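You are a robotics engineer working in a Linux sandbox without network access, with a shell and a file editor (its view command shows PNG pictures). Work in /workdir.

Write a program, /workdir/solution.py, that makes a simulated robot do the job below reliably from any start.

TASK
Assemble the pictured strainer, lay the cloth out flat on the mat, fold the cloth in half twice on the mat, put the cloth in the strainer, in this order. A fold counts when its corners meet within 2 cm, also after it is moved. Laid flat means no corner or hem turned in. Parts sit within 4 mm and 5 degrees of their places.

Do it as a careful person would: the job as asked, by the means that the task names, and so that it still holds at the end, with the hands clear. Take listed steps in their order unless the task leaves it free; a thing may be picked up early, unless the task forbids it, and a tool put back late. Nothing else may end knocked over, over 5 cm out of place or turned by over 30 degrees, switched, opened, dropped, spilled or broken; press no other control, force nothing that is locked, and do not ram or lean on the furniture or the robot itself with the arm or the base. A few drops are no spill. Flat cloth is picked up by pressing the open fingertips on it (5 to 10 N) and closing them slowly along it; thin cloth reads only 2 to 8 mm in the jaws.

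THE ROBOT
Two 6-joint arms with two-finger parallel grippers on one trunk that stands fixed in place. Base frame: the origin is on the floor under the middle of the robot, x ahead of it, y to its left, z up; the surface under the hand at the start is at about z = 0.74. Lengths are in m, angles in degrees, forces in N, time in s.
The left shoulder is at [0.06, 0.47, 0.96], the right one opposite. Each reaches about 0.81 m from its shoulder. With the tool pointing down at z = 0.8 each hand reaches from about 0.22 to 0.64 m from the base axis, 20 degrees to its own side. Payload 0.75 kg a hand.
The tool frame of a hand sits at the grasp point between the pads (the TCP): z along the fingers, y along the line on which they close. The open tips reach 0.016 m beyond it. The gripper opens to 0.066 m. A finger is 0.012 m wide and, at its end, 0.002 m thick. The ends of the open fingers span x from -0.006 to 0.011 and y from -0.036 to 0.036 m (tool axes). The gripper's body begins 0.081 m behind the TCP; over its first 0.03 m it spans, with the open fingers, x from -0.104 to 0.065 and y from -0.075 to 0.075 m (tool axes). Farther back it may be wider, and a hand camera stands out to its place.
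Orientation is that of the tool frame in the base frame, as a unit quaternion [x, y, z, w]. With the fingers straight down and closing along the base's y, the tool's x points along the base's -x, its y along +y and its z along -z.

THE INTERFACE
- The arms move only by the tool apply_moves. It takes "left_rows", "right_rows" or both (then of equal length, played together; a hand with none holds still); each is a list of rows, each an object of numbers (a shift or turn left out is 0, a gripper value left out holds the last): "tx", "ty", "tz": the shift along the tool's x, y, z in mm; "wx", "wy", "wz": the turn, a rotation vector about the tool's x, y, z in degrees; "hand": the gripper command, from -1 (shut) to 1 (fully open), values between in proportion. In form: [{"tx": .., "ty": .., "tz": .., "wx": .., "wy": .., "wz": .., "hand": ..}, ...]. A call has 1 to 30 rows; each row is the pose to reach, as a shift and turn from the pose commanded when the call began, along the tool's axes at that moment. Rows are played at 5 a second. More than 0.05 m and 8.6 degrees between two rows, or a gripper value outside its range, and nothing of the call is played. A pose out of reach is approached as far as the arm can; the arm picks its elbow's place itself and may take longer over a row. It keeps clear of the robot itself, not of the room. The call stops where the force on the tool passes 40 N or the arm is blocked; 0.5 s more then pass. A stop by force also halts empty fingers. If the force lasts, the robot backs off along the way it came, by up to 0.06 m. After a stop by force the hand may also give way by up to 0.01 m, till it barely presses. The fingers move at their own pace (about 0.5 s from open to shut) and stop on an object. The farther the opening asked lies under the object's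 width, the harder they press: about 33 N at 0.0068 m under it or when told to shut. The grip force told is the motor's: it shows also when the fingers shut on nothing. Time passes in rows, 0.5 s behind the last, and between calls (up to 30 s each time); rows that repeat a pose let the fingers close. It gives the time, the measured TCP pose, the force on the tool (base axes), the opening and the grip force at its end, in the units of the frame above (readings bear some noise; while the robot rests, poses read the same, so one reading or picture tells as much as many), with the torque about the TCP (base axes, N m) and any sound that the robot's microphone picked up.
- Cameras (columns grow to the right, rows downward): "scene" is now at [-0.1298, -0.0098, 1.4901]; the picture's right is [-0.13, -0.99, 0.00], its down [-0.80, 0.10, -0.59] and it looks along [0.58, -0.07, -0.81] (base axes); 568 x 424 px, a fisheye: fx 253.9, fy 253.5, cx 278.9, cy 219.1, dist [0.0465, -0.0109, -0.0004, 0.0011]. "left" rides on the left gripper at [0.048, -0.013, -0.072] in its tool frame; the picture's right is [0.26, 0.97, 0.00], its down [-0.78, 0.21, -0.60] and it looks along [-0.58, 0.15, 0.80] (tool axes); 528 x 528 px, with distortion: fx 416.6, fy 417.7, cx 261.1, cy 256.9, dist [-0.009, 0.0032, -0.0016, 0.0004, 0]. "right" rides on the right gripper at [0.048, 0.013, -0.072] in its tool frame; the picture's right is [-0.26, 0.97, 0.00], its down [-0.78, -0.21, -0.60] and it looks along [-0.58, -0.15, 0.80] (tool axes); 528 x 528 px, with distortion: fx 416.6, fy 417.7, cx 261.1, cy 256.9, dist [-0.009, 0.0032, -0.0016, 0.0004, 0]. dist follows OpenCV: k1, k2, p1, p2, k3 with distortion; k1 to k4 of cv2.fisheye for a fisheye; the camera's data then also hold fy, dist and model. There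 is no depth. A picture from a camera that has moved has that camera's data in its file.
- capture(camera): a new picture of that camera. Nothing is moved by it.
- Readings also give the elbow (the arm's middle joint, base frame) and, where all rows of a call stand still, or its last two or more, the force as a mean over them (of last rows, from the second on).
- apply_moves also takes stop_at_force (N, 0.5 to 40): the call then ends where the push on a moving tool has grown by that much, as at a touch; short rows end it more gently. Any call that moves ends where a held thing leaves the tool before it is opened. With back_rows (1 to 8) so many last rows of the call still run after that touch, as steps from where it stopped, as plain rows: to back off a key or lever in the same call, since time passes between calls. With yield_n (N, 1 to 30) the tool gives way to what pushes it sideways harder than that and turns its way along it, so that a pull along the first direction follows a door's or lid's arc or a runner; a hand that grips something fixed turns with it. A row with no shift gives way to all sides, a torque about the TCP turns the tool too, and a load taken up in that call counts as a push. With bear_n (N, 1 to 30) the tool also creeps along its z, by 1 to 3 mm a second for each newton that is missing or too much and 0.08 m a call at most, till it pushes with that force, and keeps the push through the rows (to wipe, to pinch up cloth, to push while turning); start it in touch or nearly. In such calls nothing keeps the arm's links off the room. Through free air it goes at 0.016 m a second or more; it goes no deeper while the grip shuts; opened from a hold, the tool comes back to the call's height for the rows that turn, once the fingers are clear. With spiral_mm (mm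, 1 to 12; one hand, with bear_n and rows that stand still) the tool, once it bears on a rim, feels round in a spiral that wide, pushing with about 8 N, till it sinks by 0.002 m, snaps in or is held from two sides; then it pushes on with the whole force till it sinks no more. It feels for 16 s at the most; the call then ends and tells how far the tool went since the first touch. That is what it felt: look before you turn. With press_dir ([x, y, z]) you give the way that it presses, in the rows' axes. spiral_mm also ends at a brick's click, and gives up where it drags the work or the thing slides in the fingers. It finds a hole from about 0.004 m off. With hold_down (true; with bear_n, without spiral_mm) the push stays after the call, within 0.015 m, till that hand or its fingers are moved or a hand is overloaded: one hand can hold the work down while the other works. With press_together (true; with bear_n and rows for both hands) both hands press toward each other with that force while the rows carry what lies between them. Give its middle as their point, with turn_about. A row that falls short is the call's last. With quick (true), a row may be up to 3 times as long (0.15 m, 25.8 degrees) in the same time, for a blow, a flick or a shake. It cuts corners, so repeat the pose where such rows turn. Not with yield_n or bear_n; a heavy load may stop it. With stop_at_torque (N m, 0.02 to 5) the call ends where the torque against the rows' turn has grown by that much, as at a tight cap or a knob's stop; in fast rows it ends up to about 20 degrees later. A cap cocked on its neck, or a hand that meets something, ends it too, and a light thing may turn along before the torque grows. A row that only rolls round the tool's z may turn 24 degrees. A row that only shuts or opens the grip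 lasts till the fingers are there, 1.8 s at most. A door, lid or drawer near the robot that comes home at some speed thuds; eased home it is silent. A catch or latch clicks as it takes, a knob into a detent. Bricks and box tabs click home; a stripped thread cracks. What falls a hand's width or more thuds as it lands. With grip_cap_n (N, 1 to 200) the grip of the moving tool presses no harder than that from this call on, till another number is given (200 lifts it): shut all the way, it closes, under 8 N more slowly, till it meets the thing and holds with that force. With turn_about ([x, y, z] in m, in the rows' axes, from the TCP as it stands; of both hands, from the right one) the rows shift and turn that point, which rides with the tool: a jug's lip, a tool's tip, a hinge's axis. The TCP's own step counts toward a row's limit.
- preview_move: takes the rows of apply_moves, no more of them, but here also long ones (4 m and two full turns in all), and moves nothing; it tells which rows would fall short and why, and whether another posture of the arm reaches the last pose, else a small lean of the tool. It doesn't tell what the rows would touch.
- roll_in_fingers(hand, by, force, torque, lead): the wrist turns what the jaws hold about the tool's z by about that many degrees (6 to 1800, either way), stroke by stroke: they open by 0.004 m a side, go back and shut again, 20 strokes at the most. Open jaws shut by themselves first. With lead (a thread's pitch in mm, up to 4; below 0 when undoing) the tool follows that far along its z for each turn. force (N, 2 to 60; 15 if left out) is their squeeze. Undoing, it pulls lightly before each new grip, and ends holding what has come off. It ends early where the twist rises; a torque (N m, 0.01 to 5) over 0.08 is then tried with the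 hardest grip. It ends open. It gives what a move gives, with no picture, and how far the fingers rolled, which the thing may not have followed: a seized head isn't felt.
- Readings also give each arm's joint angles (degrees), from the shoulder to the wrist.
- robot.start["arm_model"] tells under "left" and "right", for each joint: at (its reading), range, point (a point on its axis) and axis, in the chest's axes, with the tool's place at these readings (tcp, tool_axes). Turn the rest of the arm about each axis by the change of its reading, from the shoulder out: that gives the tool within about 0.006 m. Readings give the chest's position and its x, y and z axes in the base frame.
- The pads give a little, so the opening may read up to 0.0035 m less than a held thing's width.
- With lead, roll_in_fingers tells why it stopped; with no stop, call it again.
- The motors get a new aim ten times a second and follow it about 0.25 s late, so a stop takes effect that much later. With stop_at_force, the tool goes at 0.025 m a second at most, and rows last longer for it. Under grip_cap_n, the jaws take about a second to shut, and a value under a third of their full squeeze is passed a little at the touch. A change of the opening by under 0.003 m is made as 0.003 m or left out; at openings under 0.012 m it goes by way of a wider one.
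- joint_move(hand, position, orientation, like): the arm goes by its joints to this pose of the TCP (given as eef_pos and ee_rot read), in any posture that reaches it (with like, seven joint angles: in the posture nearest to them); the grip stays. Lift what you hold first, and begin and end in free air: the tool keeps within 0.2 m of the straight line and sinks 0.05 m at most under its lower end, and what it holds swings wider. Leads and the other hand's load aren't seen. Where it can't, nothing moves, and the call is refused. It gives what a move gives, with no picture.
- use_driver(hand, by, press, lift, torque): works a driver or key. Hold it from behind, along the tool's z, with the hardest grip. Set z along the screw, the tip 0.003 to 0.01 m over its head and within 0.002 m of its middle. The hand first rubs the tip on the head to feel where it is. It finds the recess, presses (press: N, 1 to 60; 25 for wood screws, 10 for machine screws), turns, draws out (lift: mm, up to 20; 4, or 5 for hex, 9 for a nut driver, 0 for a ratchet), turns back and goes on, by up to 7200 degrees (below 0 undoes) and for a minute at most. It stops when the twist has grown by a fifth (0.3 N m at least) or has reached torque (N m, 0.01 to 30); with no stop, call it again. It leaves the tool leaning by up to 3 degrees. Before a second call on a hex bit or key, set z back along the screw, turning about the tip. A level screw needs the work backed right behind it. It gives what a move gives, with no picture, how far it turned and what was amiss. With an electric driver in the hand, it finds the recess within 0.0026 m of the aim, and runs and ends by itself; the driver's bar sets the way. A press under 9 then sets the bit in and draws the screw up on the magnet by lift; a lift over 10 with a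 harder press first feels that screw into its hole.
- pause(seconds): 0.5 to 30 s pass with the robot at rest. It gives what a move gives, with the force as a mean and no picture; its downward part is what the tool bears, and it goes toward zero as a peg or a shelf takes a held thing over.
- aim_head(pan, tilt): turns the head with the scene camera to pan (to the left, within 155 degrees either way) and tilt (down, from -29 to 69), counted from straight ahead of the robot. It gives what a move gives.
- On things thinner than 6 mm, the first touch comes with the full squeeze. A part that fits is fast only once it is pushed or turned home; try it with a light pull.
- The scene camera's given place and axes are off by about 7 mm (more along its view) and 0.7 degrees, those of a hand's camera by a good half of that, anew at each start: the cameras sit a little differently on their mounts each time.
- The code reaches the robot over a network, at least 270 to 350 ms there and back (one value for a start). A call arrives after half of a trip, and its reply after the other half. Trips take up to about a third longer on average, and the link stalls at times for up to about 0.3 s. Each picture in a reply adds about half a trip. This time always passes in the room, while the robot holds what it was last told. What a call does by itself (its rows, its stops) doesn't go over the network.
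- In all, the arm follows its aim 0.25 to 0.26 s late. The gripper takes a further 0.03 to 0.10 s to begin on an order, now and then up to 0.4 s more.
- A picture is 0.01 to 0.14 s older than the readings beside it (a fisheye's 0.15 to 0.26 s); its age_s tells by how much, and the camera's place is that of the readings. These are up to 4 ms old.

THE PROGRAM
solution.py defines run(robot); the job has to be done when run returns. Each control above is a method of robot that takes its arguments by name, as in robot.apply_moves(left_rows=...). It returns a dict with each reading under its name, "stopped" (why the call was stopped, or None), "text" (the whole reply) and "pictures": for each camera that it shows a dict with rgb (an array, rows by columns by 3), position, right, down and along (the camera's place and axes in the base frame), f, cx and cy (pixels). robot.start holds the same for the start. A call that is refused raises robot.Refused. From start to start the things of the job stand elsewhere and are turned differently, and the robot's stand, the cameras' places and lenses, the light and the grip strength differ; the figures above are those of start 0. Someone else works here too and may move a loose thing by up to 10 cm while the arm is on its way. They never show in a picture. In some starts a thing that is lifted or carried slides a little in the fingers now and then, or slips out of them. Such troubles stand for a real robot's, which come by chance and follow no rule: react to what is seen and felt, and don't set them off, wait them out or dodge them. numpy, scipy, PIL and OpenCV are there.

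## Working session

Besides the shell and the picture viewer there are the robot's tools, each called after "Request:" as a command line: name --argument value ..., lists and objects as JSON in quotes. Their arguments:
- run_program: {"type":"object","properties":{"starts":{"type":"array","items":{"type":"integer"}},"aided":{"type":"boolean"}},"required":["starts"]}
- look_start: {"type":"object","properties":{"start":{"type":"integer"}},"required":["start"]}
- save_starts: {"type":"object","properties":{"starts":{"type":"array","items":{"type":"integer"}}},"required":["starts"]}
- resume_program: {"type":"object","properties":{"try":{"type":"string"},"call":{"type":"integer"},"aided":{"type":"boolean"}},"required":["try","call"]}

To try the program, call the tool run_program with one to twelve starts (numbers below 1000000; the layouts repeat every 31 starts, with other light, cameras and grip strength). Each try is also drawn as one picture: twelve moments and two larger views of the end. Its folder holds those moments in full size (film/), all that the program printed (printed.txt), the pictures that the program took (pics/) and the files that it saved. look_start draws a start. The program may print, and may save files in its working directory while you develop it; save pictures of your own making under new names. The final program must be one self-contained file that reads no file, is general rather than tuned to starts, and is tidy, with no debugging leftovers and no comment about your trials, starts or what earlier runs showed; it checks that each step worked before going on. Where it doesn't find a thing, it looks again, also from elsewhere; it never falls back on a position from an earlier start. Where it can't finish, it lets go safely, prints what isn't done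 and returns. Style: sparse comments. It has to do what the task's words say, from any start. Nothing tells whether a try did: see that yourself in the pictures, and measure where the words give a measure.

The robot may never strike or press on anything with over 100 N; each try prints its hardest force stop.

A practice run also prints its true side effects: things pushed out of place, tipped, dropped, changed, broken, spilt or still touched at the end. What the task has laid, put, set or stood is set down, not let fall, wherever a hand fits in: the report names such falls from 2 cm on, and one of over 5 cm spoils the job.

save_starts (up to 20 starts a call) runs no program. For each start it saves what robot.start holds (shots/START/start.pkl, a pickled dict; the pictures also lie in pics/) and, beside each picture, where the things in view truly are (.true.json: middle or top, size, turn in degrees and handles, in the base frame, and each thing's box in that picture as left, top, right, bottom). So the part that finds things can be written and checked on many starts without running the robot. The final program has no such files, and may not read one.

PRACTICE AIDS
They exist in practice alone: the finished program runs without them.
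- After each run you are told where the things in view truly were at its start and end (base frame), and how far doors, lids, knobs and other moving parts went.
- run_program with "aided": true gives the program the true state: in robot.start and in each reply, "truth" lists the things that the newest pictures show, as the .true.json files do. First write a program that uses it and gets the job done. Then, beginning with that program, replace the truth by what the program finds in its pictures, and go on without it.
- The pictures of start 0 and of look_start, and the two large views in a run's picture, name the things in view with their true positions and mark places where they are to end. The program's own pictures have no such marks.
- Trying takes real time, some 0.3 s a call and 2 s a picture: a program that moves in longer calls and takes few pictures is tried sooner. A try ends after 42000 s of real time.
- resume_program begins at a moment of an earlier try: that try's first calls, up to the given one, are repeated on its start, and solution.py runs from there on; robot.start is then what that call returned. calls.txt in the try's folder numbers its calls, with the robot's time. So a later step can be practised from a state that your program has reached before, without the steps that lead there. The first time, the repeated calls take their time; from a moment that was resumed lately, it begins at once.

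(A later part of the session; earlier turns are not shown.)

```bash
cd /workdir && ls && wc -l src/*.py && cat src/78_fold.py
```

```text
QUEUE
an1.py
an10.py
an11.py
an12.py
an13.py
an14.py
an15.py
an16.py
an17.py
an18.py
an19.py
an2.py
an20.py
an21.py
an22.py
an23.py
an24.py
an25.py
an26.py
an27.py
an28.py
an29.py
an3.py
an30.py
an31.py
an32.py
an4.py
an40.py
an41.py
an42.py
an43.py
an44.py
an45.py
an46.py
an47.py
an48.py
an49.py
an5.py
an50.py
an51.py
an52.py
an53.py
an54.py
an55.py
an56.py
an57.py
an6.py
an7.py
an8.py
an9.py
ba.py
bb.sh
build.py
calls.py
cv1.py
draw
dry.py
dry10.py
dry11.py
dry12.py
dry2.py
dry3.py
dry4.py
dry5.py
dry6.py
dry7.py
dry8.py
dry9.py
ds.py
ds2.py
ed.py
exp
fit1.py
fit2.py
geo.py
held
kin.py
lg.sh
lint.py
mkset.py
mont.py
pics
pl.py
pp.py
pq.py
pv.py
replay.py
rr.sh
runs
set
shots
show_truth.py
snap.py
solution.py
sp.py
src
src_v008
src_v009
src_v018
src_v019
src_v020
src_v022
src_v023
src_v024
src_v025
src_v026
src_v033
src_v034
src_v036
src_v037
src_v039
src_v041
src_v043
start0
state
sumr.py
sv.py
t1.py
t10.py
t11.py
t2.py
t3.py
t4.py
t5.py
t6.py
t7.py
t8.py
t9.py
t_rails.py
v
x_base.py
zc.py
   212 src/10_core.py
   143 src/15_shapes.py
   378 src/20_arm.py
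   138 src/30_calibration.py
   161 src/40_parts.py
   452 src/50_assembly.py
   181 src/60_cloth_vision.py
   355 src/70_cloth.py
   285 src/75_spread.py
   378 src/78_fold.py
   260 src/85_dbg.py
    39 src/90_main.py
  2982 total


# ---------------------------------------------------------------- folding and stowing the cloth

HALF_SIDE, PLEAT = 0.138, 0.015
# Layers are clamped from the side. Open ones are first raised in an arch by the other hand; a fold overhangs the mat's near edge.
OVERHANG, CREST = 0.021, 0.036
TWO_LAYERS, FOUR_LAYERS = 0.002, 0.003
# The lower fingertip's way: how far in from the cloth's rim, how high above the table, and the opening. Bite is how much cloth it gets.
Clamp = collections.namedtuple('Clamp', 'under shut bite')
IN_ARCH = Clamp([(-0.022, 0.011, 0.056), (-0.008, 0.007, 0.056), (0.019, 0.007, 0.056)],
                [(0.019 + 0.008 * s, 0.007 + 0.011 * s, 0.056 * (1 - s)) for s in (0.25, 0.5, 0.7, 0.85, 1)], 0.018)
AT_EDGE = Clamp([(-0.03, 0.008, 0.05), (-0.016, 0.003, 0.05), (-0.006, 0.0016, 0.05), (0.009, 0.0016, 0.05), (0.014, 0.006, 0.05), (0.02, 0.01, 0.05)],
                [(0.02, 0.01 + 0.003 * s, 0.05 * (1 - s)) for s in (0.25, 0.5, 0.7, 0.85, 1)], 0.004)
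# Lean, pitch and skew of a hand that reaches in from its side.
ATTITUDES = np.array(list(itertools.product(range(10, 61, 5), range(-20, 41, 5), range(-45, 46, 5))), float)
STRIP_HEADING, CORNER_HEADING = 4, -42


def landing(end, way, length, drag):
    """A way for the fingertips that lays hanging cloth down so that it trails behind them."""
    s = np.linspace(0, 1, 8)[:, None]
    path = end - way * (length + drag) * (1 - s) + UP * (length - 0.004) * (1 - 0.25 * s - 0.75 * s ** 2.5)
    return [path[0] + UP * 0.03, *path]


def sideways(arm, point, roll, lean, pitch, skew):
    """The pose of a hand that reaches in from its side, with the fingers above each other, rolled over away from the robot."""
    R = spin(-arm.side * skew) @ tool_down(0, lean, -90 * arm.side) @ turn(-UP * arm.side * np.radians(roll)) @ turn([0, np.radians(pitch), 0])
    return pose(point - R[:, 2] * TIP, R)


def is_folded(sight, times, ease):
    """Whether the footprint is that of the cloth folded once or twice with its edges together, give or take ease."""
    if not sight.found:
        return False
    _, sides, stray = sight.rectangle(0.5)
    dbg('folded?', times, sight.area, np.round(sides * 1000), stray)  # DBG
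    short, long = np.sort(sides).reshape(2, 2)
    if times == 1:
        return np.abs(short - 0.1375).max() < 0.0095 + ease and np.abs(long - 0.277).max() < 0.016 + ease and stray < 0.0155 + ease
    return np.abs(sides - 0.1405).max() < 0.0125 + ease and stray < 0.0135 + ease


class Laundry(Spreading):
    def __init__(self, rig, mat, sieve):
        super().__init__(rig, mat, sieve)
        # The strip lies as far from the strainer as the right hand reaches.
        y = self.middle[1]
        self.strip_y = y + max(-0.03 - 0.22 * y, -0.05) + (spin(STRIP_HEADING) @ [SIDE / 2, SIDE / 4, 0])[1]
        # Where the free corners of the folded cloth were left.
        self.loose = None
        self.last_seen = None

    def see(self, place, radius):
        self.last_seen = self.find(place, radius)
        dbg_layers('seen', self)  # DBG
        return self.last_seen

    def find_strainer(self):
        rig, known = self.rig, self.sieve
        for lean in (-18, 0):
            views = rig.look_at(rig.right, known[:3, 3] + UP * 0.036, 0, lean, 0.38, -0.2)
            seen = find_sieve(views, known[:3, 3], known[2, 3]) if views else None
            if seen is not None:
                dbg('strainer', mm(difference(seen, known)))  # DBG
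                self.note_strainer(pose(seen[:3, 3], spin(wrap(heading(seen[:, 0]) - heading(known[:, 0]), 90)) @ known[:3, :3]))
                return True
        return False

    def edge_x(self, y):
        return apply(self.mat, [-MAT_HALF, y - self.middle[1], 0])[0]

    # ------------------------------------------------------------ clamping

    def clamp_route(self, arm, rim, inward, clamp, wanted=0):
        """Poses that come down beside the rim, slide the lower finger under it and bring the other down on it; also the hand's skew."""
        for lean, skew in sorted(itertools.product((55, 50, 45, 40), range(0, 31, 5)), key=lambda a: abs(a[1] - wanted) - 3 * a[0]):
            across = spin(-arm.side * skew) @ [0, -arm.side * np.cos(np.radians(lean)), np.sin(np.radians(lean))]
            poses = [sideways(arm, at(rim, TABLE + z) + inward * depth + across * (width / 2 + 0.002), 0, lean, 0, skew)
                     for depth, z, width in clamp.under + clamp.shut]
            poses.insert(0, shifted(poses[0], [0.01, 0.05 * arm.side, 0.12]))
            if all(arm.reach(T, margin=2) is not None and self.crowding(T) < 0.9 for T in poses):
                dbg('clamp', arm.name, lean, skew, tips(poses[-1]))  # DBG
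                return poses, skew
        raise Failed('the hands do not reach the cloth\'s rim')

    def squeeze(self, arm, route, marks):
        path = self.rig.lines({arm: route}, 0.05)[arm]
        return self.rig.play({arm: path}, {arm: np.interp(np.linspace(0, len(marks) - 1, len(path)), range(len(marks)), [mark[2] for mark in marks])})

    def back_out(self, arm, route, clamp):
        self.rig.holding = [other for other in self.rig.holding if other is not arm]
        self.squeeze(arm, route[-2:len(clamp.under) - 1:-1], clamp.shut[-2::-1] + clamp.under[-1:])
        self.rig.follow({arm: route[len(clamp.under) - 1:0:-1]}, 0.012)

    def clamp(self, arm, route, clamp, least):
        """Clamp the rim from the route's second pose on. A hand that reads less than all layers lets go and backs out again."""
        rig, under = self.rig, len(clamp.under) + 1
        for lift in (0, 0.001, 0.002):
            rig.settle([arm], 0.0015, 0.7, 2)
            if self.creep({arm: [shifted(T, UP * lift) for T in route[2:under]]}):
                dbg_layers('under', self); DBG['pics_on'] and rig.look(arm)  # DBG
                self.squeeze(arm, route[under:], clamp.shut)
                dbg_layers('clamped', self); dbg_bite(self, arm); DBG['pics_on'] and rig.look(arm)  # DBG
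                if not rig.stopped and arm.width > least:
                    rig.holding.append(arm)
                    return True
                self.back_out(arm, route, clamp)
                break
            rig.follow({arm: route[1:2]}, 0.012)
        dbg_layers('backed out', self)  # DBG
        return False

    def clamp_in_arch(self, rim, inward, route, least):
        """The left hand pushes the layers up into an arch that opens at the rim, and the right one clamps them there."""
        rig, left = self.rig, self.rig.left
        pinch = Pinch(rim + inward * 0.045, heading(inward) + 90, 0.056, gap=0.03)
        options = sorted((option for flip in (90, -90) for option in self.grips(left, pinch, flip)), key=lambda option: option[0])
        clear = ((T, self.way_up({left: T})) for _, T, _ in options if T[:3, 2] @ inward < -0.5 and all(hand_gap(T, S) > 0.004 for S in route[1:]))
        T, above = next(((T, above[left]) for T, above in clear if above), (None, None))
        if T is None:
            raise Failed('the hands do not reach the cloth\'s corner')
        dbg('arch', int(norm(upright(T)[0])), np.round(T[:3, 0], 1), min(hand_gap(T, S) for S in route[1:]))  # DBG
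        rig.go({left: above[-1], rig.right: route[0]}, {left: pinch.opening, rig.right: IN_ARCH.under[0][2]})
        done = rig.follow({left: [backed(T, 0.016)], rig.right: route[1:2]}, 0.022) and self.gather({left: pinch}, {left: T})
        dbg_layers('arched', self); DBG['pics_on'] and rig.look(rig.right)  # DBG
        done = done and self.clamp(rig.right, route, IN_ARCH, least)
        rig.move(left, shifted(left.tool(), UP * 0.002), width=pinch.gap + 0.008)
        rig.follow({left: [backed(T, 0.04), above[-1]]}, 0.02)
        if not done:
            rig.follow({rig.right: route[:1]}, 0.02)
        dbg_layers('handed', self)  # DBG
        return done

    def clamp_at_edge(self, route):
        rig, left = self.rig, self.rig.left
        rig.go({left: route[0]}, AT_EDGE.under[0][2])
        for deeper in (0, 0.007, 0.014):
            poses = [shifted(T, -self.mat[:3, 1] * deeper) for T in route]
            if rig.follow({left: poses[1:2]}, 0.02) and self.clamp(left, poses, AT_EDGE, FIRM):
                return True
        rig.follow({left: route[:1]}, 0.02)
        return False

    def unclamp(self, routes):
        """Open a little on the way to the first poses, draw the fingers out to the second, and rise through the rest."""
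        rig = self.rig
        dbg_layers('laid', self); DBG['pics_on'] and rig.look(list(routes)[0])  # DBG
        rig.holding = []
        paths = rig.lines(part(routes, 0, 1), 0.003)
        rig.play(paths, {arm: np.linspace(0, 0.016, len(path) + 1)[1:] for arm, path in paths.items()})
        dbg_layers('opened', self)  # DBG
        rig.follow(part(routes, 1, 2), 0.008)
        dbg_layers('left', self)  # DBG
        rig.follow(part(routes, 2), 0.018)
        dbg_layers('released', self)  # DBG

    # ------------------------------------------------------------ first fold

    def fold_once(self, sight, strip):
        """Lift the cloth by a pleat in each hand, so that both halves hang, and lay it down with the fold toward the robot."""
        rig, quad = self.rig, sight.rectangle()[0]
        ends = [near + unit(far - near) * min(norm(far - near) / 2, HALF_SIDE) for near, far in (quad[[0, 3]], quad[[1, 2]])]
        along, middle = unit(ends[0] - ends[1]), np.mean(ends, 0)
        pinches = {arm: Pinch(end - along * arm.side * 0.025, heading(along) + 90, 0.04) for arm, end in zip(rig.arms, ends)}
        path = landing(strip - AWAY * (SIDE / 4 - PLEAT) + UP * 0.009, -AWAY, HALF_SIDE - PLEAT, 0.025)
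        path = [middle + UP * 0.04, *np.linspace(at(middle, path[0][2]), path[0], 4), *path[1:]]
        swings = np.clip((np.arange(len(path)) - 1) / 3, 0, 1) * wrap(90 - heading(along))
        routes = {arm: [p + spin(s) @ (pinch.spot - middle) for p, s in zip(path, swings)] for arm, pinch in pinches.items()}
        turns = dict.fromkeys(pinches, swings)
        poses = self.choose(pinches, routes, turns)[1]
        if not poses:
            raise Failed('the hands do not reach across the cloth')
        dbg_mark(self, quad)  # DBG
        if not (self.pinch(pinches, poses) and self.carry(part(routes, 0, 2), step=0.018) and self.carry(part(routes, 2, 5), part(turns, 2, 5), 0.018)):
            return False
        rig.rest(0.8)
        dbg_layers('lifted', self)  # DBG
        return self.lay(part(routes, 5), -AWAY, SWEEP)

    # ------------------------------------------------------------ second fold

    def strip_errors(self, quad):
        """How far the strip must be shifted and turned to lie along x, with the fold to the left and its near end at the mat's edge."""
        middle = quad.mean(0)
        lengthwise = max(quad[0] + quad[3] - quad[1] - quad[2], quad[2] + quad[3] - quad[0] - quad[1], key=norm) / 2
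        swing = (STRIP_HEADING - heading(lengthwise) + 135) % 180 - 135
        return at([self.edge_x(self.strip_y) + 0.001 + norm(lengthwise) / 2, self.strip_y] - middle[:2], 0), swing

    def turn_strip(self, sight):
        quad = sight.quad()
        middle, (shift, swing) = quad.mean(0), self.strip_errors(quad)
        along = toward(STRIP_HEADING - swing)
        offset = along * 0.075 + spin(90) @ along * 0.025
        inside = AWAY * 0.035 * min(1, abs(swing) / 45)
        count = int(abs(swing) / 15) + 2
        middles = np.r_[np.linspace(middle, middle + shift + inside, count), [middle + shift + inside / 2, middle + shift]]
        dbg('turn strip', mm(shift), swing)  # DBG
        return self.draw({self.rig.left: middle + offset, self.rig.right: middle - offset}, middles, np.r_[np.linspace(0, swing, count), swing, swing])

    def rolling_route(self, arm, points, rolls, leans, skews, joints):
        """Poses through the points, as near to the wanted attitudes as the arm and the strainer allow."""
        poses, attitude = [], np.array([leans[0], 0, skews[0]])
        for point, roll, lean, skew in zip(points, rolls, leans, skews):
            costs = np.abs(ATTITUDES - [lean, 0, skew]).sum(1) + ((ATTITUDES - attitude) ** 2).sum(1) / 25
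            for attitude in ATTITUDES[np.argsort(costs)[:700]]:
                T = sideways(arm, point, roll, *attitude)
                q = arm.reach(T, margin=2) if self.crowding(T) < 0.7 else None
                if q is not None and q[4] > 0.3 and np.abs(q - joints).max() < 1.3:
                    break
            else:
                dbg('no side pose', arm.name, point, roll)  # DBG
                return None
            dbg('side', arm.name, point, int(roll), attitude, np.degrees(q).round()) if os.environ.get('LEGS') else None  # DBG
            poses, joints = poses + [T], q
        return poses

    def turnover(self, arm, start, skew, corner, along, inset, bite):
        """Poses that roll the clamped corner over and lay it on the far one, and then take the hand away."""
        first, last = tips(start), at(corner - along * inset + spin(-90 * arm.side) @ along * bite, MAT_TOP + 0.016)
        s = np.array([0.08, 0.18, 0.3, 0.42, 0.54, 0.66, 0.78, 0.9, 1])
        arc = first + (last - first) * s[:, None] + np.sin(np.pi * s)[:, None] * UP * 0.095
        away = last + [(0, arm.side * y, z) for y, z in ((-0.003, 0.005), (bite + 0.008, 0.006), (bite + 0.014, 0.03), (bite + 0.014, 0.07), (bite + 0.014, 0.11))]
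        for roll in (180, 165, 150):
            rolls = roll * np.r_[s + 0.08 * np.sin(2 * np.pi * s), 1, 1, 0.9, 0.8, 0.7]
            leans, skews = [60] * 7 + [55, 50, 50, 50, 45, 40, 35], skew - 2 * (skew + heading(along) * arm.side) * np.r_[s, [1] * 5]
            route = self.rolling_route(arm, np.r_[arc, away], rolls, leans, skews, arm.reach(start, margin=0))
            if route:
                dbg('turnover', arm.name, roll, int(heading(route[-6][:3, 2])), int(norm(upright(route[-6])[0])), last)  # DBG
                return route
        raise Failed('the hands do not reach across the cloth')

    def clamp_fold(self, middle, length, skew):
        """While the right hand holds its corner, clamp the other one. Returns the routes that turn both over."""
        rig, sight = self.rig, self.look(middle, 0.17)
        if not sight.found:
            return None
        quad = sight.quad()
        fold, rim = unit(quad[3] - quad[0]), unit(quad[2] - quad[1])
        near = quad[3] - fold * length
        inset = self.edge_x(near[1]) - 0.008 - near[0]
        dbg('pulled', mm(quad - [self.edge_x(0), self.middle[1], 0])[:, :2].tolist(), inset); dbg_cloth('pulled', self)  # DBG
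        route, left_skew = self.clamp_route(rig.left, near + fold * inset, -self.mat[:3, 1], AT_EDGE)
        routes = {rig.left: self.turnover(rig.left, route[-1], left_skew, quad[3], fold, inset, AT_EDGE.bite),
                  rig.right: self.turnover(rig.right, rig.right.tool(rig.right.goal), skew, quad[2], rim, CREST, IN_ARCH.bite)}
        return routes if inset > 0.002 and self.clamp_at_edge(route) else None

    def fold_again(self, sight, least):
        """Clamp the strip's open near corner, pull the other over the mat's edge and clamp it too, and lay both on the far ones."""
        rig, right, quad, routes = self.rig, self.rig.right, sight.quad(), None
        along = unit(quad[2] - quad[1])
        rim, inward = quad[1] + along * CREST, spin(90) @ along
        clamp, skew = self.clamp_route(right, rim, inward, IN_ARCH, 10)
        if not self.clamp_in_arch(rim, inward, clamp, least):
            return False
        pull = -AWAY * max(0, quad[0][0] - self.edge_x(quad[0][1]) + OVERHANG) / 0.8
        rig.move(right, shifted(clamp[-1], pull), step=0.006)
        with contextlib.suppress(Failed):
            routes = self.clamp_fold(sight.middle + pull, norm(quad[3] - quad[0]), skew)
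        if not routes:
            self.back_out(right, [shifted(T, pull) for T in clamp], IN_ARCH)
        if not (routes and rig.follow(part(routes, 0, -5), 0.014)):
            return False
        rig.settle(rig.arms, 0.002, 1, 2)
        self.unclamp(part(routes, -5))
        return True

    def pat(self, sight):
        """Press the stack of free corners down."""
        quad = sight.quad()
        outward = unit(quad[2] - quad.mean(0))
        stroke = Pinch(quad[2] - outward * 0.02, heading(outward), 0, slack=90, press=5)
        return self.smooth({min(self.rig.arms, key=lambda arm: norm(arm.shoulder - quad[2])): stroke}, 0.013)

    def fold_twice(self, sight, ease):
        """Returns the sight of the folded cloth, or None if it has to be laid flat again."""
        strip = self.place - AWAY * 0.03
        done = self.attempt(self.fold_once, sight, strip)
        sight = self.see(strip, 0.17 if done else 0.19)
        self.loose = sight.quad()[3] if done else None
        tolerance = 1
        for _ in range(7):
            if not is_folded(sight, 1, ease):
                break
            shift, swing = self.strip_errors(sight.quad())
            dbg('strip errors', mm(shift), swing)  # DBG
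            if max(abs(shift[0]) / 0.006, abs(shift[1]) / 0.012, abs(swing) / 4) < tolerance:
                done, tolerance = self.attempt(self.fold_again, sight, TWO_LAYERS - ease / 20), 0.5
                sight = self.see(sight.middle + AWAY * 0.068, 0.12) if done else self.see(sight.middle, 0.17)
            else:
                self.attempt(self.turn_strip, sight)
                sight, tolerance = self.see(sight.middle + shift, 0.17), max(tolerance, 0.75) + 0.25
            self.loose, ease = sight.quad()[2], max(ease, 0.003)
        if sight.area > 0.36:
            return None
        self.attempt(self.pat, sight)
        return self.see(sight.middle, 0.12)

    # ------------------------------------------------------------ stowing

    def sliding_route(self, arm, spot, place, swing, yaw):
        """Cost and poses that draw the open fingertips from the spot to the place, turning them by swing."""
        poses, cost, lean, joints = [], 0, 0, None
        for share in np.linspace(0, 1, 3 + int(abs(swing) / 25)):
            for lean in sorted(range(-28, 29, 4), key=lambda a: abs(a) + 0.5 * abs(a - lean)):
                T = standing(at(spot + (place - spot) * share ** 2, MAT_TOP + 0.004), tool_down(yaw + swing * share, lean), 0)
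                q = arm.reach(T, margin=3)
                if q is not None and (joints is None or np.abs(q - joints).max() < 1) and self.crowding(T) < 0.5:
                    break
            else:
                return np.inf, arm, None
            poses, cost, joints = poses + [T], cost + abs(lean), q
        return cost, arm, poses

    def slide(self, spot, place, swing):
        options = (self.sliding_route(arm, spot, place, swing, yaw) for arm in self.rig.arms for yaw in range(0, 360, 20))
        for cost, arm, poses in sorted(options, key=lambda option: option[0]):
            if poses and self.way_up({arm: poses[0]}) and self.way_up({arm: poses[-1]}):
                dbg('slide', arm.name, cost, spot, place, swing)  # DBG
                return self.drag({arm: poses}, FULL_OPEN)
        raise Failed('the hands do not reach across the cloth')

    def way_into_sieve(self, start, skew):
        """Poses that lay the cloth, hanging from near its far right corner, into the sieve, and then take the hand away."""
        arm, first, bite = self.rig.right, tips(start), IN_ARCH.bite
        held = spin(wrap(heading(self.sieve[:, 0]), 90)) @ [SIDE / 4 - CREST, bite - SIDE / 4, 0]
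        path = landing(self.sieve[:3, 3] + held + UP * (MESH_HEIGHT + 0.018), unit(held), 0.157, 0.015)
        points = [first + [0, 0.005, 0.03], first + [-0.02, 0.03, 0.12], at(first + [-0.03, 0.045, 0], path[0][2]), path[0] + UP * 0.02, *path[1:]]
        points += [path[-1] + (0, y, z) for y, z in ((0.002, 0.004), (-bite - 0.004, 0.016), (-bite - 0.01, 0.04), (-bite - 0.01, 0.11))]
        route = self.rolling_route(arm, points, [0] * len(points), [50, 45] + [40] * (len(points) - 2), [skew] * len(points), arm.reach(start, margin=0))
        if not route:
            raise Failed('the hand does not reach into the strainer')
        return route

    def lift_into_sieve(self, sight, least):
        """Clamp the stack of free corners, and lay the cloth that hangs from it into the sieve."""
        rig, arm, quad = self.rig, self.rig.right, sight.quad()
        along = unit(quad[1] - quad[2])
        rim, inward = quad[2] + along * CREST, spin(-90) @ along
        clamp, skew = self.clamp_route(arm, rim, inward, IN_ARCH)
        routes = {arm: self.way_into_sieve(clamp[-1], skew)}
        dbg('leans', [int(norm(upright(T)[0])) for T in routes[arm]], int(heading(routes[arm][-5][:3, 2])))  # DBG
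        if not self.clamp_in_arch(rim, inward, clamp, least):
            return False
        rig.park(rig.left)
        if not rig.follow(part(routes, 0, 4), 0.018):
            return False
        rig.rest(0.8)
        dbg_layers('hung', self); DBG['pics_on'] and rig.look()  # DBG
        if not (self.has_cloth() and rig.follow(part(routes, 4, -4), 0.016) and self.has_cloth()):
            return False
        self.unclamp(part(routes, -4))
        return True

    def stow(self, sight, ease):
        """Turn the folded cloth's free corners to the right hand and lift it by them into the sieve. True if it was let go there."""
        for _ in range(7):
            quad = sight.quad()
            middle, self.loose = quad.mean(0), min(quad, key=lambda p: norm(p - self.loose))
            if not is_folded(sight, 2, ease):
                return False
            swing = wrap(CORNER_HEADING - heading(self.loose - middle))
            place, ease = at([0.39, self.strip_y], MAT_TOP), max(ease, 0.003)
            dbg('packet errors', mm(place - middle), swing)  # DBG
            if abs(swing) < 12 and norm(place - middle) < 0.025:
                if self.attempt(self.lift_into_sieve, sight, FOUR_LAYERS - ease / 20):
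                    return True
                place = middle
            elif self.attempt(self.slide, middle, place, swing):
                self.loose = place + spin(swing) @ (self.loose - middle)
            sight = self.see(place, 0.12)
        return False

    def lies_in_sieve(self):
        sight = self.see(self.sieve[:3, 3], 0.12)
        dbg('in sieve', square_distance(self.sieve, sight.outline).max(), sight.area, is_folded(sight, 2, 0))  # DBG
        return square_distance(self.sieve, sight.outline).max() < 0.108 and 0.19 < sight.area < 0.34
```

```bash
cd /workdir && cat src/70_cloth.py
```

```text
# ---------------------------------------------------------------- handling the cloth

PRESS = 6.0
EMPTY = 0.0007
FIRM = 0.0014
LEANS = np.array([np.zeros(3)] + [toward(way) * size for size in range(4, 62, 4) for way in range(0, 360, 30)])
# The open fingertips close along a heading and meet at the spot, while the hand slides that way by so much.
# Slack is how far the heading may be changed; another try is made so much farther along it.
Pinch = collections.namedtuple('Pinch', 'spot closing opening slide slack creep press gap', defaults=(0, 0, 0, PRESS, 0))
# Letting go: the hands' lean, how far they open, how far they then sweep on, and how far they rise while opening.
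Release = collections.namedtuple('Release', 'lean opening sweep lift')
PLAIN, LOW, SWEEP = Release(0, 0.03, 0, 0), Release(0, 0.04, 0, -0.007), Release(30, 0.016, 0.028, 0.005)


def upright(T):
    """A tool's lean, as a rotation vector in degrees, and its orientation without it."""
    lean = unit(np.cross(T[:3, 2], UP)) * np.degrees(np.arccos(min(1, -T[2, 2])))
    return lean, turn(-np.radians(lean)) @ T[:3, :3]


def pairings(options):
    """Choices of one (cost, poses...) for each arm in which the arms keep apart: their costs and first poses, cheapest first."""
    for choice in sorted(itertools.product(*options.values()), key=lambda c: sum(option[0] for option in c)):
        poses = {arm: option[1] for arm, option in zip(options, choice)}
        if len(choice) == 1 or (all(hand_gap(A, B) > 0.011 for A, B in zip(choice[0][1:], choice[1][1:]))
                                and arm_gap({arm: arm.reach(T, margin=-3) for arm, T in poses.items()}) > 0.008):
            yield sum(option[0] for option in choice), poses


def together(options):
    return next(pairings(options), (np.inf, None))


def part(routes, first, end=None):
    return {arm: route[first:end] for arm, route in routes.items()}


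def stage(routes, index):
    return {arm: route[index] for arm, route in routes.items()}


def standing(point, R, opening):
    """The pose in which the lowest edge of the fingertips is as high as the point below their middle."""
    return pose(point + UP * (0.006 * abs(R[2, 0]) + opening / 2 * abs(R[2, 1])) - R[:, 2] * TIP, R)


class Handling:
    """Looking at, pinching, carrying and releasing cloth with one hand or both."""

    def __init__(self, rig, mat, sieve):
        self.rig, self.mat = rig, mat
        self.middle = mat[:3, 3]
        self.note_strainer(sieve)

    def note_strainer(self, sieve):
        dish = sieve @ inverse(SIEVE_SEAT)
        self.sieve = sieve
        self.obstacles = [(DISH, dish), (SIEVE, sieve)] + [(RAIL, dish @ seat) for seat in RAIL_SEATS]

    def ground(self, p):
        if square_distance(self.sieve, p) < 0.101:
            return self.sieve[2, 3] + MESH_HEIGHT
        return MAT_TOP if square_distance(self.mat, p) < MAT_HALF else TABLE

    def crowding(self, T):
        """A cost for a hand close to the strainer, the table or what stands behind the mat; infinite if too close."""
        body = apply(T, HAND.points)
        low = body[body[:, 2] < 0.85]
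        room = body[body[:, 0] > 0.22, 2].min(initial=1) - MAT_TOP + 0.005
        if len(low):
            room = min([room] + [shape.distance(S, low) for shape, S in self.obstacles])
        behind = body[body[:, 1] < self.middle[1] + 0.3] - self.middle
        beyond = (behind[:, 0] - MAT_HALF - 0.15 * behind[:, 2]).max(initial=0)
        return np.inf if room < 0.003 else 100 * (max(0, 0.012 - room) + beyond)

    # ------------------------------------------------------------ looking

    def viewpoints(self, arm, centre, radius, yaws):
        """Costs and poses from which the hand camera sees a circle on the table, steeply and whole."""
        marks = centre + np.array([toward(way) * radius * size for way in range(0, 360, 30) for size in (0.6, 1)])
        found = []
        for yaw, lean, row in itertools.product(yaws, range(-18, 31, 6), (-0.2, -0.1, 0)):
            T = arm.viewpoint(centre, tool_down(yaw, lean), 0.12 + 1.7 * radius, row)
            if T[2, 3] > SAFE_HEIGHT + 0.05 and arm.reach(T, margin=4) is not None:
                own = apply(inverse(T @ arm.mount), marks)
                seen = View.sample(~arm.fingers, own[:, :2] / own[:, 2:] * arm.lens[0] + arm.lens[1])
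                found.append((lean / 20 + 10 * (1 - seen.mean()) + self.crowding(T), T))
        return sorted(found, key=lambda option: option[0])[:20]

    def look(self, centre, radius=0.19):
        """Two pictures of the cloth's place: one from each free hand, or both from the hand that gets there."""
        centre = at(centre, self.ground(centre))
        options = {arm: self.viewpoints(arm, centre, radius, arm.bearing(centre) * np.array([1, 0.6, 0.2]))
                   for arm in self.rig.arms if arm not in self.rig.holding}
        options = {arm: found for arm, found in options.items() if found}
        if len(options) == 2 and abs(centre[1]) < 0.2 and together(options)[1]:
            self.rig.go(together(options)[1])
            return Sight([self.rig.look(arm) for arm in options], centre)
        views = []
        for arm in sorted(options, key=lambda arm: options[arm][0][0] - arm.side * centre[1] * 10)[:1]:
            turned = [] if self.rig.holding else -arm.side * np.array([55, 43])
            for found in (options[arm], self.viewpoints(arm, centre, radius, turned)):
                for _, T in found[:1]:
                    self.rig.go({arm: T})
                    views.append(self.rig.look(arm))
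        if not views:
            raise Failed('no hand camera gets to see the cloth')
        return Sight(views, centre)

    def find(self, guess=None, radius=0.19):
        """A sight of the whole cloth."""
        def places():
            if guess is not None:
                yield guess
            self.rig.park()
            yield from cloth_places(self.rig.look())
            yield from (self.middle + [dx, dy, 0] for dx, dy in ((0.08, 0.33), (0, 0), (-0.05, -0.325), (0, 0.55)))

        for place in places():
            with contextlib.suppress(Failed):
                sight = self.look(place, radius)
                if sight.found and not sight.whole:
                    sight = self.look(sight.middle, 0.22)
                if sight.found:
                    return sight
        raise Failed('the cloth was not found')

    # ------------------------------------------------------------ planning

    def grips(self, arm, pinch, flip):
        """Costs and tool poses for the pinch, with the hand camera on one side of the closing line."""
        found, others = [], [other.tool(other.goal) for other in self.rig.holding]
        for swerve, lean in itertools.product(np.arange(-pinch.slack, pinch.slack + 1, 15), range(-44, 45, 4)):
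            closing = pinch.closing + swerve
            end = standing(at(pinch.spot, self.ground(pinch.spot)), tool_down(closing + flip, lean), pinch.opening)
            T = shifted(end, -toward(pinch.closing) * pinch.slide)
            if all(arm.reach(S, margin=2) is not None for S in (T, backed(T, 0.05), end)) and all(hand_gap(T, S) > 0.015 for S in others):
                cost = abs(swerve) / 15 + abs(lean) / 20 + abs(wrap(closing + flip - arm.bearing(pinch.spot))) / 120 + self.crowding(T)
                found += [(cost, T, end)] * bool(cost < np.inf and self.crowding(end) < np.inf)
        return found

    def holds(self, arm, point, before, swing, lean):
        """Costs and poses with the fingertips at point that follow the pose before, turned by swing and leaned as wanted."""
        leaned, R = upright(before)
        roll = arm.reach(before, margin=-3)[5]
        twists = (0, 9, -9) if abs(roll) > 2.6 else (0,)
        costs = norm(LEANS - lean) / 10 + (norm(LEANS - leaned) / 12) ** 2
        for i, twist in itertools.product(np.argsort(costs), twists):
            S = turn(np.radians(LEANS[i])) @ spin(swing + twist) @ R
            T = pose(point - S[:, 2] * TIP, S)
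            joints = arm.reach(T, margin=2)
            if joints is not None and abs(joints[5] - roll) < 2.8 and self.crowding(T) < 2:
                yield costs[i] + abs(twist) / 10, T, nudged(before, difference(T, before) / 2)

    def plan(self, poses, routes, turns=None, lean=0):
        """Cost and routes of poses that take the fingertips through the points, turning them about the vertical by so many degrees."""
        begin = {arm: arm.reach(T, margin=-3) for arm, T in poses.items()}
        if any(q is None for q in begin.values()):
            return np.inf, None
        total, legs = 0, []
        for i in range(len(next(iter(routes.values())))):
            for count in (1, 20, 90):
                cost, leg = together({arm: list(itertools.islice(self.holds(
                    arm, np.array(routes[arm][i], float), T, np.diff(turns[arm], prepend=0)[i] if turns else 0, lean), count))
                    for arm, T in poses.items()})
                if leg:
                    break
            else:
                dbg('no leg', i, [routes[arm][i] for arm in routes]) if os.environ.get('LEGS') else None  # DBG
                return np.inf, None
            total, poses, legs = total + cost, leg, legs + [leg]
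        planned = {arm: [leg[arm] for leg in legs] for arm in poses}
        try:
            self.rig.lines(planned, 0.03, begin)
        except Failed:
            return np.inf, None
        return total / len(legs), planned

    def choose(self, pinches, routes=None, turns=None):
        """The cost and the poses of the best way to make the pinches and then follow the routes."""
        options = {(arm, flip): self.grips(arm, pinch, flip) for arm, pinch in pinches.items() for flip in (90, -90)}
        best = np.inf, None
        for flips in itertools.product((90, -90), repeat=len(pinches)):
            for cost, poses in itertools.islice(pairings({arm: options[arm, flip] for arm, flip in zip(pinches, flips)}), 0, 12, 4):
                if cost < best[0] and self.way_up(poses):
                    cost += self.plan(poses, routes, turns)[0] if routes else 0
                    best = min(best, (cost, poses), key=lambda b: b[0])
                    if cost < np.inf:
                        break
        return best

    # ------------------------------------------------------------ touching

    def way_up(self, poses, sweep=np.zeros(3)):
        """Routes that take the hands from these poses, after a level sweep, up to a safe height."""
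        routes = {}
        for arm, T in poses.items():
            p, back = tips(T) + sweep, at(-T[:3, 2], 0)
            routes[arm] = [p, p + back * 0.02 + UP * 0.035, at(p + back * 0.06, max(SAFE_HEIGHT, p[2] + 0.06))][0 if sweep.any() else 1:]
        return self.plan(poses, routes)[1]

    def come_down(self, poses, ends, openings):
        """Bring the hands from above, the way they would leave the poses, to the ends; a hand that has no part makes room."""
        rig, above = self.rig, self.way_up(poses)
        if not above:
            raise Failed('the hands do not get down to the cloth')
        if len(poses) + len(rig.holding) == 1:
            rig.park(rig.other(*poses))
        rig.go(stage(above, -1), openings)
        return rig.follow({arm: [above[arm][0], T] for arm, T in ends.items()}, 0.025)

    def pinch(self, pinches, poses, least=FIRM, tries=3, most=FULL_OPEN):
        """Come down on the cloth and pinch it; a hand that gets too little tries again, wider. True if every hand holds some.

        A hand that reads more than most has caught several layers: it tries again, narrower.
        """
        rig, arms = self.rig, list(poses)
        self.come_down(poses, {arm: backed(T, 0.016) for arm, T in poses.items()}, {arm: pinches[arm].opening for arm in arms})
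        rig.holding += arms
        for left in reversed(range(tries)):
            if rig.stopped or not self.gather(pinches, poses):
                return False
            if max(arm.width for arm in arms) > most:
                wider, most = -0.012, FULL_OPEN
            else:
                wider, arms = 0.012, [arm for arm in arms if arm.width < least]
            if not arms or not left:
                break
            pinches = {arm: pinches[arm]._replace(spot=pinches[arm].spot + toward(pinches[arm].closing) * pinches[arm].creep,
                                                  opening=min(pinches[arm].opening + wider, FULL_OPEN)) for arm in arms}
            poses = {arm: shifted(poses[arm], toward(pinches[arm].closing) * pinches[arm].creep) for arm in arms}
            rig.follow({arm: [shifted(arm.tool(arm.goal), UP * 0.004)] for arm in arms}, widths=dict.fromkeys(arms, 0.02))
            rig.follow({arm: [backed(T, 0.016)] for arm, T in poses.items()}, 0.008, widths={arm: pinches[arm].opening for arm in arms})
        return self.has_cloth()

    def smooth(self, strokes, height):
        """Stroke outward over a corner with each shut hand, at that height, press it down and draw it on by the stroke's slide."""
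        poses = self.choose(strokes)[1]
        if not poses:
            raise Failed('the hands do not reach the cloth\'s corners')
        begin = {arm: shifted(T, UP * height - toward(strokes[arm].closing) * 0.03) for arm, T in poses.items()}
        done = (self.come_down(begin, begin, 0.0) and self.rig.follow({arm: [shifted(T, UP * height)] for arm, T in poses.items()}, 0.008)
                and self.gather(strokes, poses))
        self.withdraw(list(poses))
        return done

    def creep(self, routes):
        """Follow the routes in short moves, taking out after each what the joints have lagged."""
        paths = self.rig.lines(routes, 0.0075)
        for i in range(len(next(iter(paths.values())))):
            if not self.rig.play(part(paths, i, i + 1), stop_at_force=25):
                return False
            dbg('creep', [(mm(difference(arm.tool(), arm.tool(arm.goal)))[:3].tolist(), dbg_lower_tip(arm)) for arm in paths])  # DBG
            for arm in paths:
                arm.bias = arm.bias + 0.7 * np.clip(arm.goal - arm.q, -0.02, 0.02)
        return True

    def drag(self, routes, opening):
        """Press the fingertips on the cloth at the first poses and draw it through the others, making up for the arms' lag."""
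        rig, arms, begin = self.rig, list(routes), stage(routes, 0)
        done = self.come_down(begin, {arm: shifted(T, UP * 0.016) for arm, T in begin.items()}, opening)
        rig.settle(arms, 0.002, 1, 2)
        lead = dict.fromkeys(arms, np.zeros(3))
        for i in [*range(len(routes[arms[0]])), -1]:
            poses = stage(routes, i)
            done = done and rig.follow({arm: [shifted(T, lead[arm])] for arm, T in poses.items()}, 0.008, forces=dict.fromkeys(arms, -4.5 * UP))
            lead = {arm: np.clip(lead[arm] + 0.5 * at(tips(T) - tips(arm.tool()), 0), -0.015, 0.015) for arm, T in poses.items()}
            dbg('drawn', i, [(mm(tips(arm.tool()) - tips(T)).tolist(), last_force(arm)) for arm, T in poses.items()]); dbg_layers('D', self)  # DBG
        rig.follow({arm: [shifted(arm.tool(), UP * z) for z in (0.002, 0.02)] for arm in arms}, 0.01)
        self.withdraw(arms)
        return done

    def draw(self, spots, middles, swings):
        """Draw the cloth with a shut hand on each spot, so that its middle passes through the points, turned by the swings."""
        pinches = {arm: Pinch(spot, heading(spot - middles[0]), 0, slack=90) for arm, spot in spots.items()}
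        points = {arm: [at(p + spin(s) @ (spot - middles[0]), MAT_TOP + 0.008) for p, s in zip(middles[1:], swings[1:])] for arm, spot in spots.items()}
        turns = dict.fromkeys(spots, swings[1:])
        poses = self.choose(pinches, points, turns)[1]
        if not poses:
            raise Failed('the hands do not reach across the cloth')
        routes = self.plan(poses, points, turns)[1]
        dbg('draw', [[int(norm(upright(T)[0])) for T in [poses[arm]] + route] for arm, route in routes.items()])  # DBG
        return self.drag({arm: [standing(at(tips(T), MAT_TOP + 0.002), T[:3, :3], 0.004) for T in [poses[arm]] + route] for arm, route in routes.items()}, 0.0)

    def gather(self, pinches, poses):
        """Press the open fingertips down and close them slowly."""
        rig, arms = self.rig, list(poses)
        rig.settle(arms, 0.002, 1, 2)
        if not rig.follow({arm: [shifted(T, -UP * 0.001)] for arm, T in poses.items()}, 0.006):
            return False
        rig.play({arm: [arm.goal] * 2 for arm in arms}, None, {arm: np.outer([0.5, 1], -pinches[arm].press * UP) for arm in arms})
        dbg('pressed', [(arm.name, mm(difference(arm.tool(), T)), last_force(arm), np.round(T[:3, 0], 1), int(norm(upright(T)[0]))) for arm, T in poses.items()])  # DBG
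        shares = np.linspace(0, 1, 6)[1:]
        slides = {arm: toward(pinches[arm].closing) * pinches[arm].slide for arm in arms}
        routes = {arm: [shifted(T, slides[arm] * s) for s in shares] for arm, T in poses.items()}
        forces = {arm: 50 * slides[arm] - pinches[arm].press * UP for arm in arms}
        widths = {arm: pinch.opening + (pinch.gap - pinch.opening) * shares for arm, pinch in pinches.items()}
        done = rig.play(rig.lines(routes, 0.05), widths, forces)
        if not done and 'left the tool' in rig.stopped:
            # A first wrinkle that slips from between the fingers ends the call early.
            done = rig.follow(part(routes, -1), widths={arm: widths[arm][-1] for arm in arms}, forces=forces)
        dbg('pinched', [(arm.name, arm.width, mm(difference(arm.tool(), routes[arm][-1]))[:3]) for arm in arms], [round(pinches[arm].opening * 1000) for arm in arms])  # DBG
        return done

    def has_cloth(self):
        return not self.rig.stopped and all(arm.width > EMPTY for arm in self.rig.holding)

    def held_at(self):
        return {arm: tips(arm.tool(arm.goal)) for arm in self.rig.holding}

    def carry(self, routes, turns=None, step=0.025, lean=0):
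        """Take the fingertips through the routes. True if the cloth is still held at the end."""
        planned = self.plan({arm: arm.tool(arm.goal) for arm in routes}, routes, turns, lean)[1]
        if not planned:
            raise Failed('the hands do not reach the cloth\'s place')
        self.rig.follow(planned, step)
        return self.has_cloth()

    def release(self, style=PLAIN, way=np.zeros(3), keep=()):
        """Open while the hands move along way, which unrolls the pinched hem, and rise. The arms in keep hold on."""
        rig = self.rig
        poses, rig.holding = {arm: arm.tool(arm.goal) for arm in rig.holding if arm not in keep}, list(keep)
        way = way * (style.sweep > 0)
        ends = self.plan(poses, {arm: [tips(T) + way * style.opening / 2 + UP * style.lift] for arm, T in poses.items()})[1]
        paths = rig.lines({arm: [nudged(T, difference(ends[arm][0] if ends else T, T) * s) for s in (1 / 3, 2 / 3, 1)] for arm, T in poses.items()}, 0.05)
        rig.play(paths, {arm: np.linspace(0, style.opening, len(path) + 1)[1:] for arm, path in paths.items()})
        self.withdraw(list(poses), way * style.sweep)

    def withdraw(self, arms, sweep=np.zeros(3)):
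        poses = {arm: arm.tool(arm.goal) for arm in arms}
        straight = {arm: [shifted(T, UP * 0.1)] for arm, T in poses.items()}
        self.rig.follow(self.way_up(poses, sweep) or self.way_up(poses) or straight, 0.018)

    def put_down(self):
        """Lower whatever the hands still hold, and let go."""
        points = self.held_at()
        with contextlib.suppress(Failed):
            if max(p[2] for p in points.values()) > MAT_TOP + 0.03:
                low = {arm: np.clip(at(p, 0), self.middle + [-0.12, -0.12, 0.02], self.middle + [0.1, 0.35, 0.02]) for arm, p in points.items()}
                self.carry({arm: [at(low[arm], p[2]), low[arm]] for arm, p in points.items()})
        self.release()

    def attempt(self, step, *arguments):
        """Run a step; what it leaves in the hands is put down. True if it came to its end."""
        done = False
        dbg_time(); dbg('STEP', step.__name__)  # DBG
        with contextlib.suppress(Failed, self.rig.robot.Refused):
            step = dbg_trouble(step)  # DBG
            done = step(*arguments)
        if self.rig.holding:
            self.put_down()
        dbg('DONE', step.__name__, done, dbg_widths(self))  # DBG
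        return done
```

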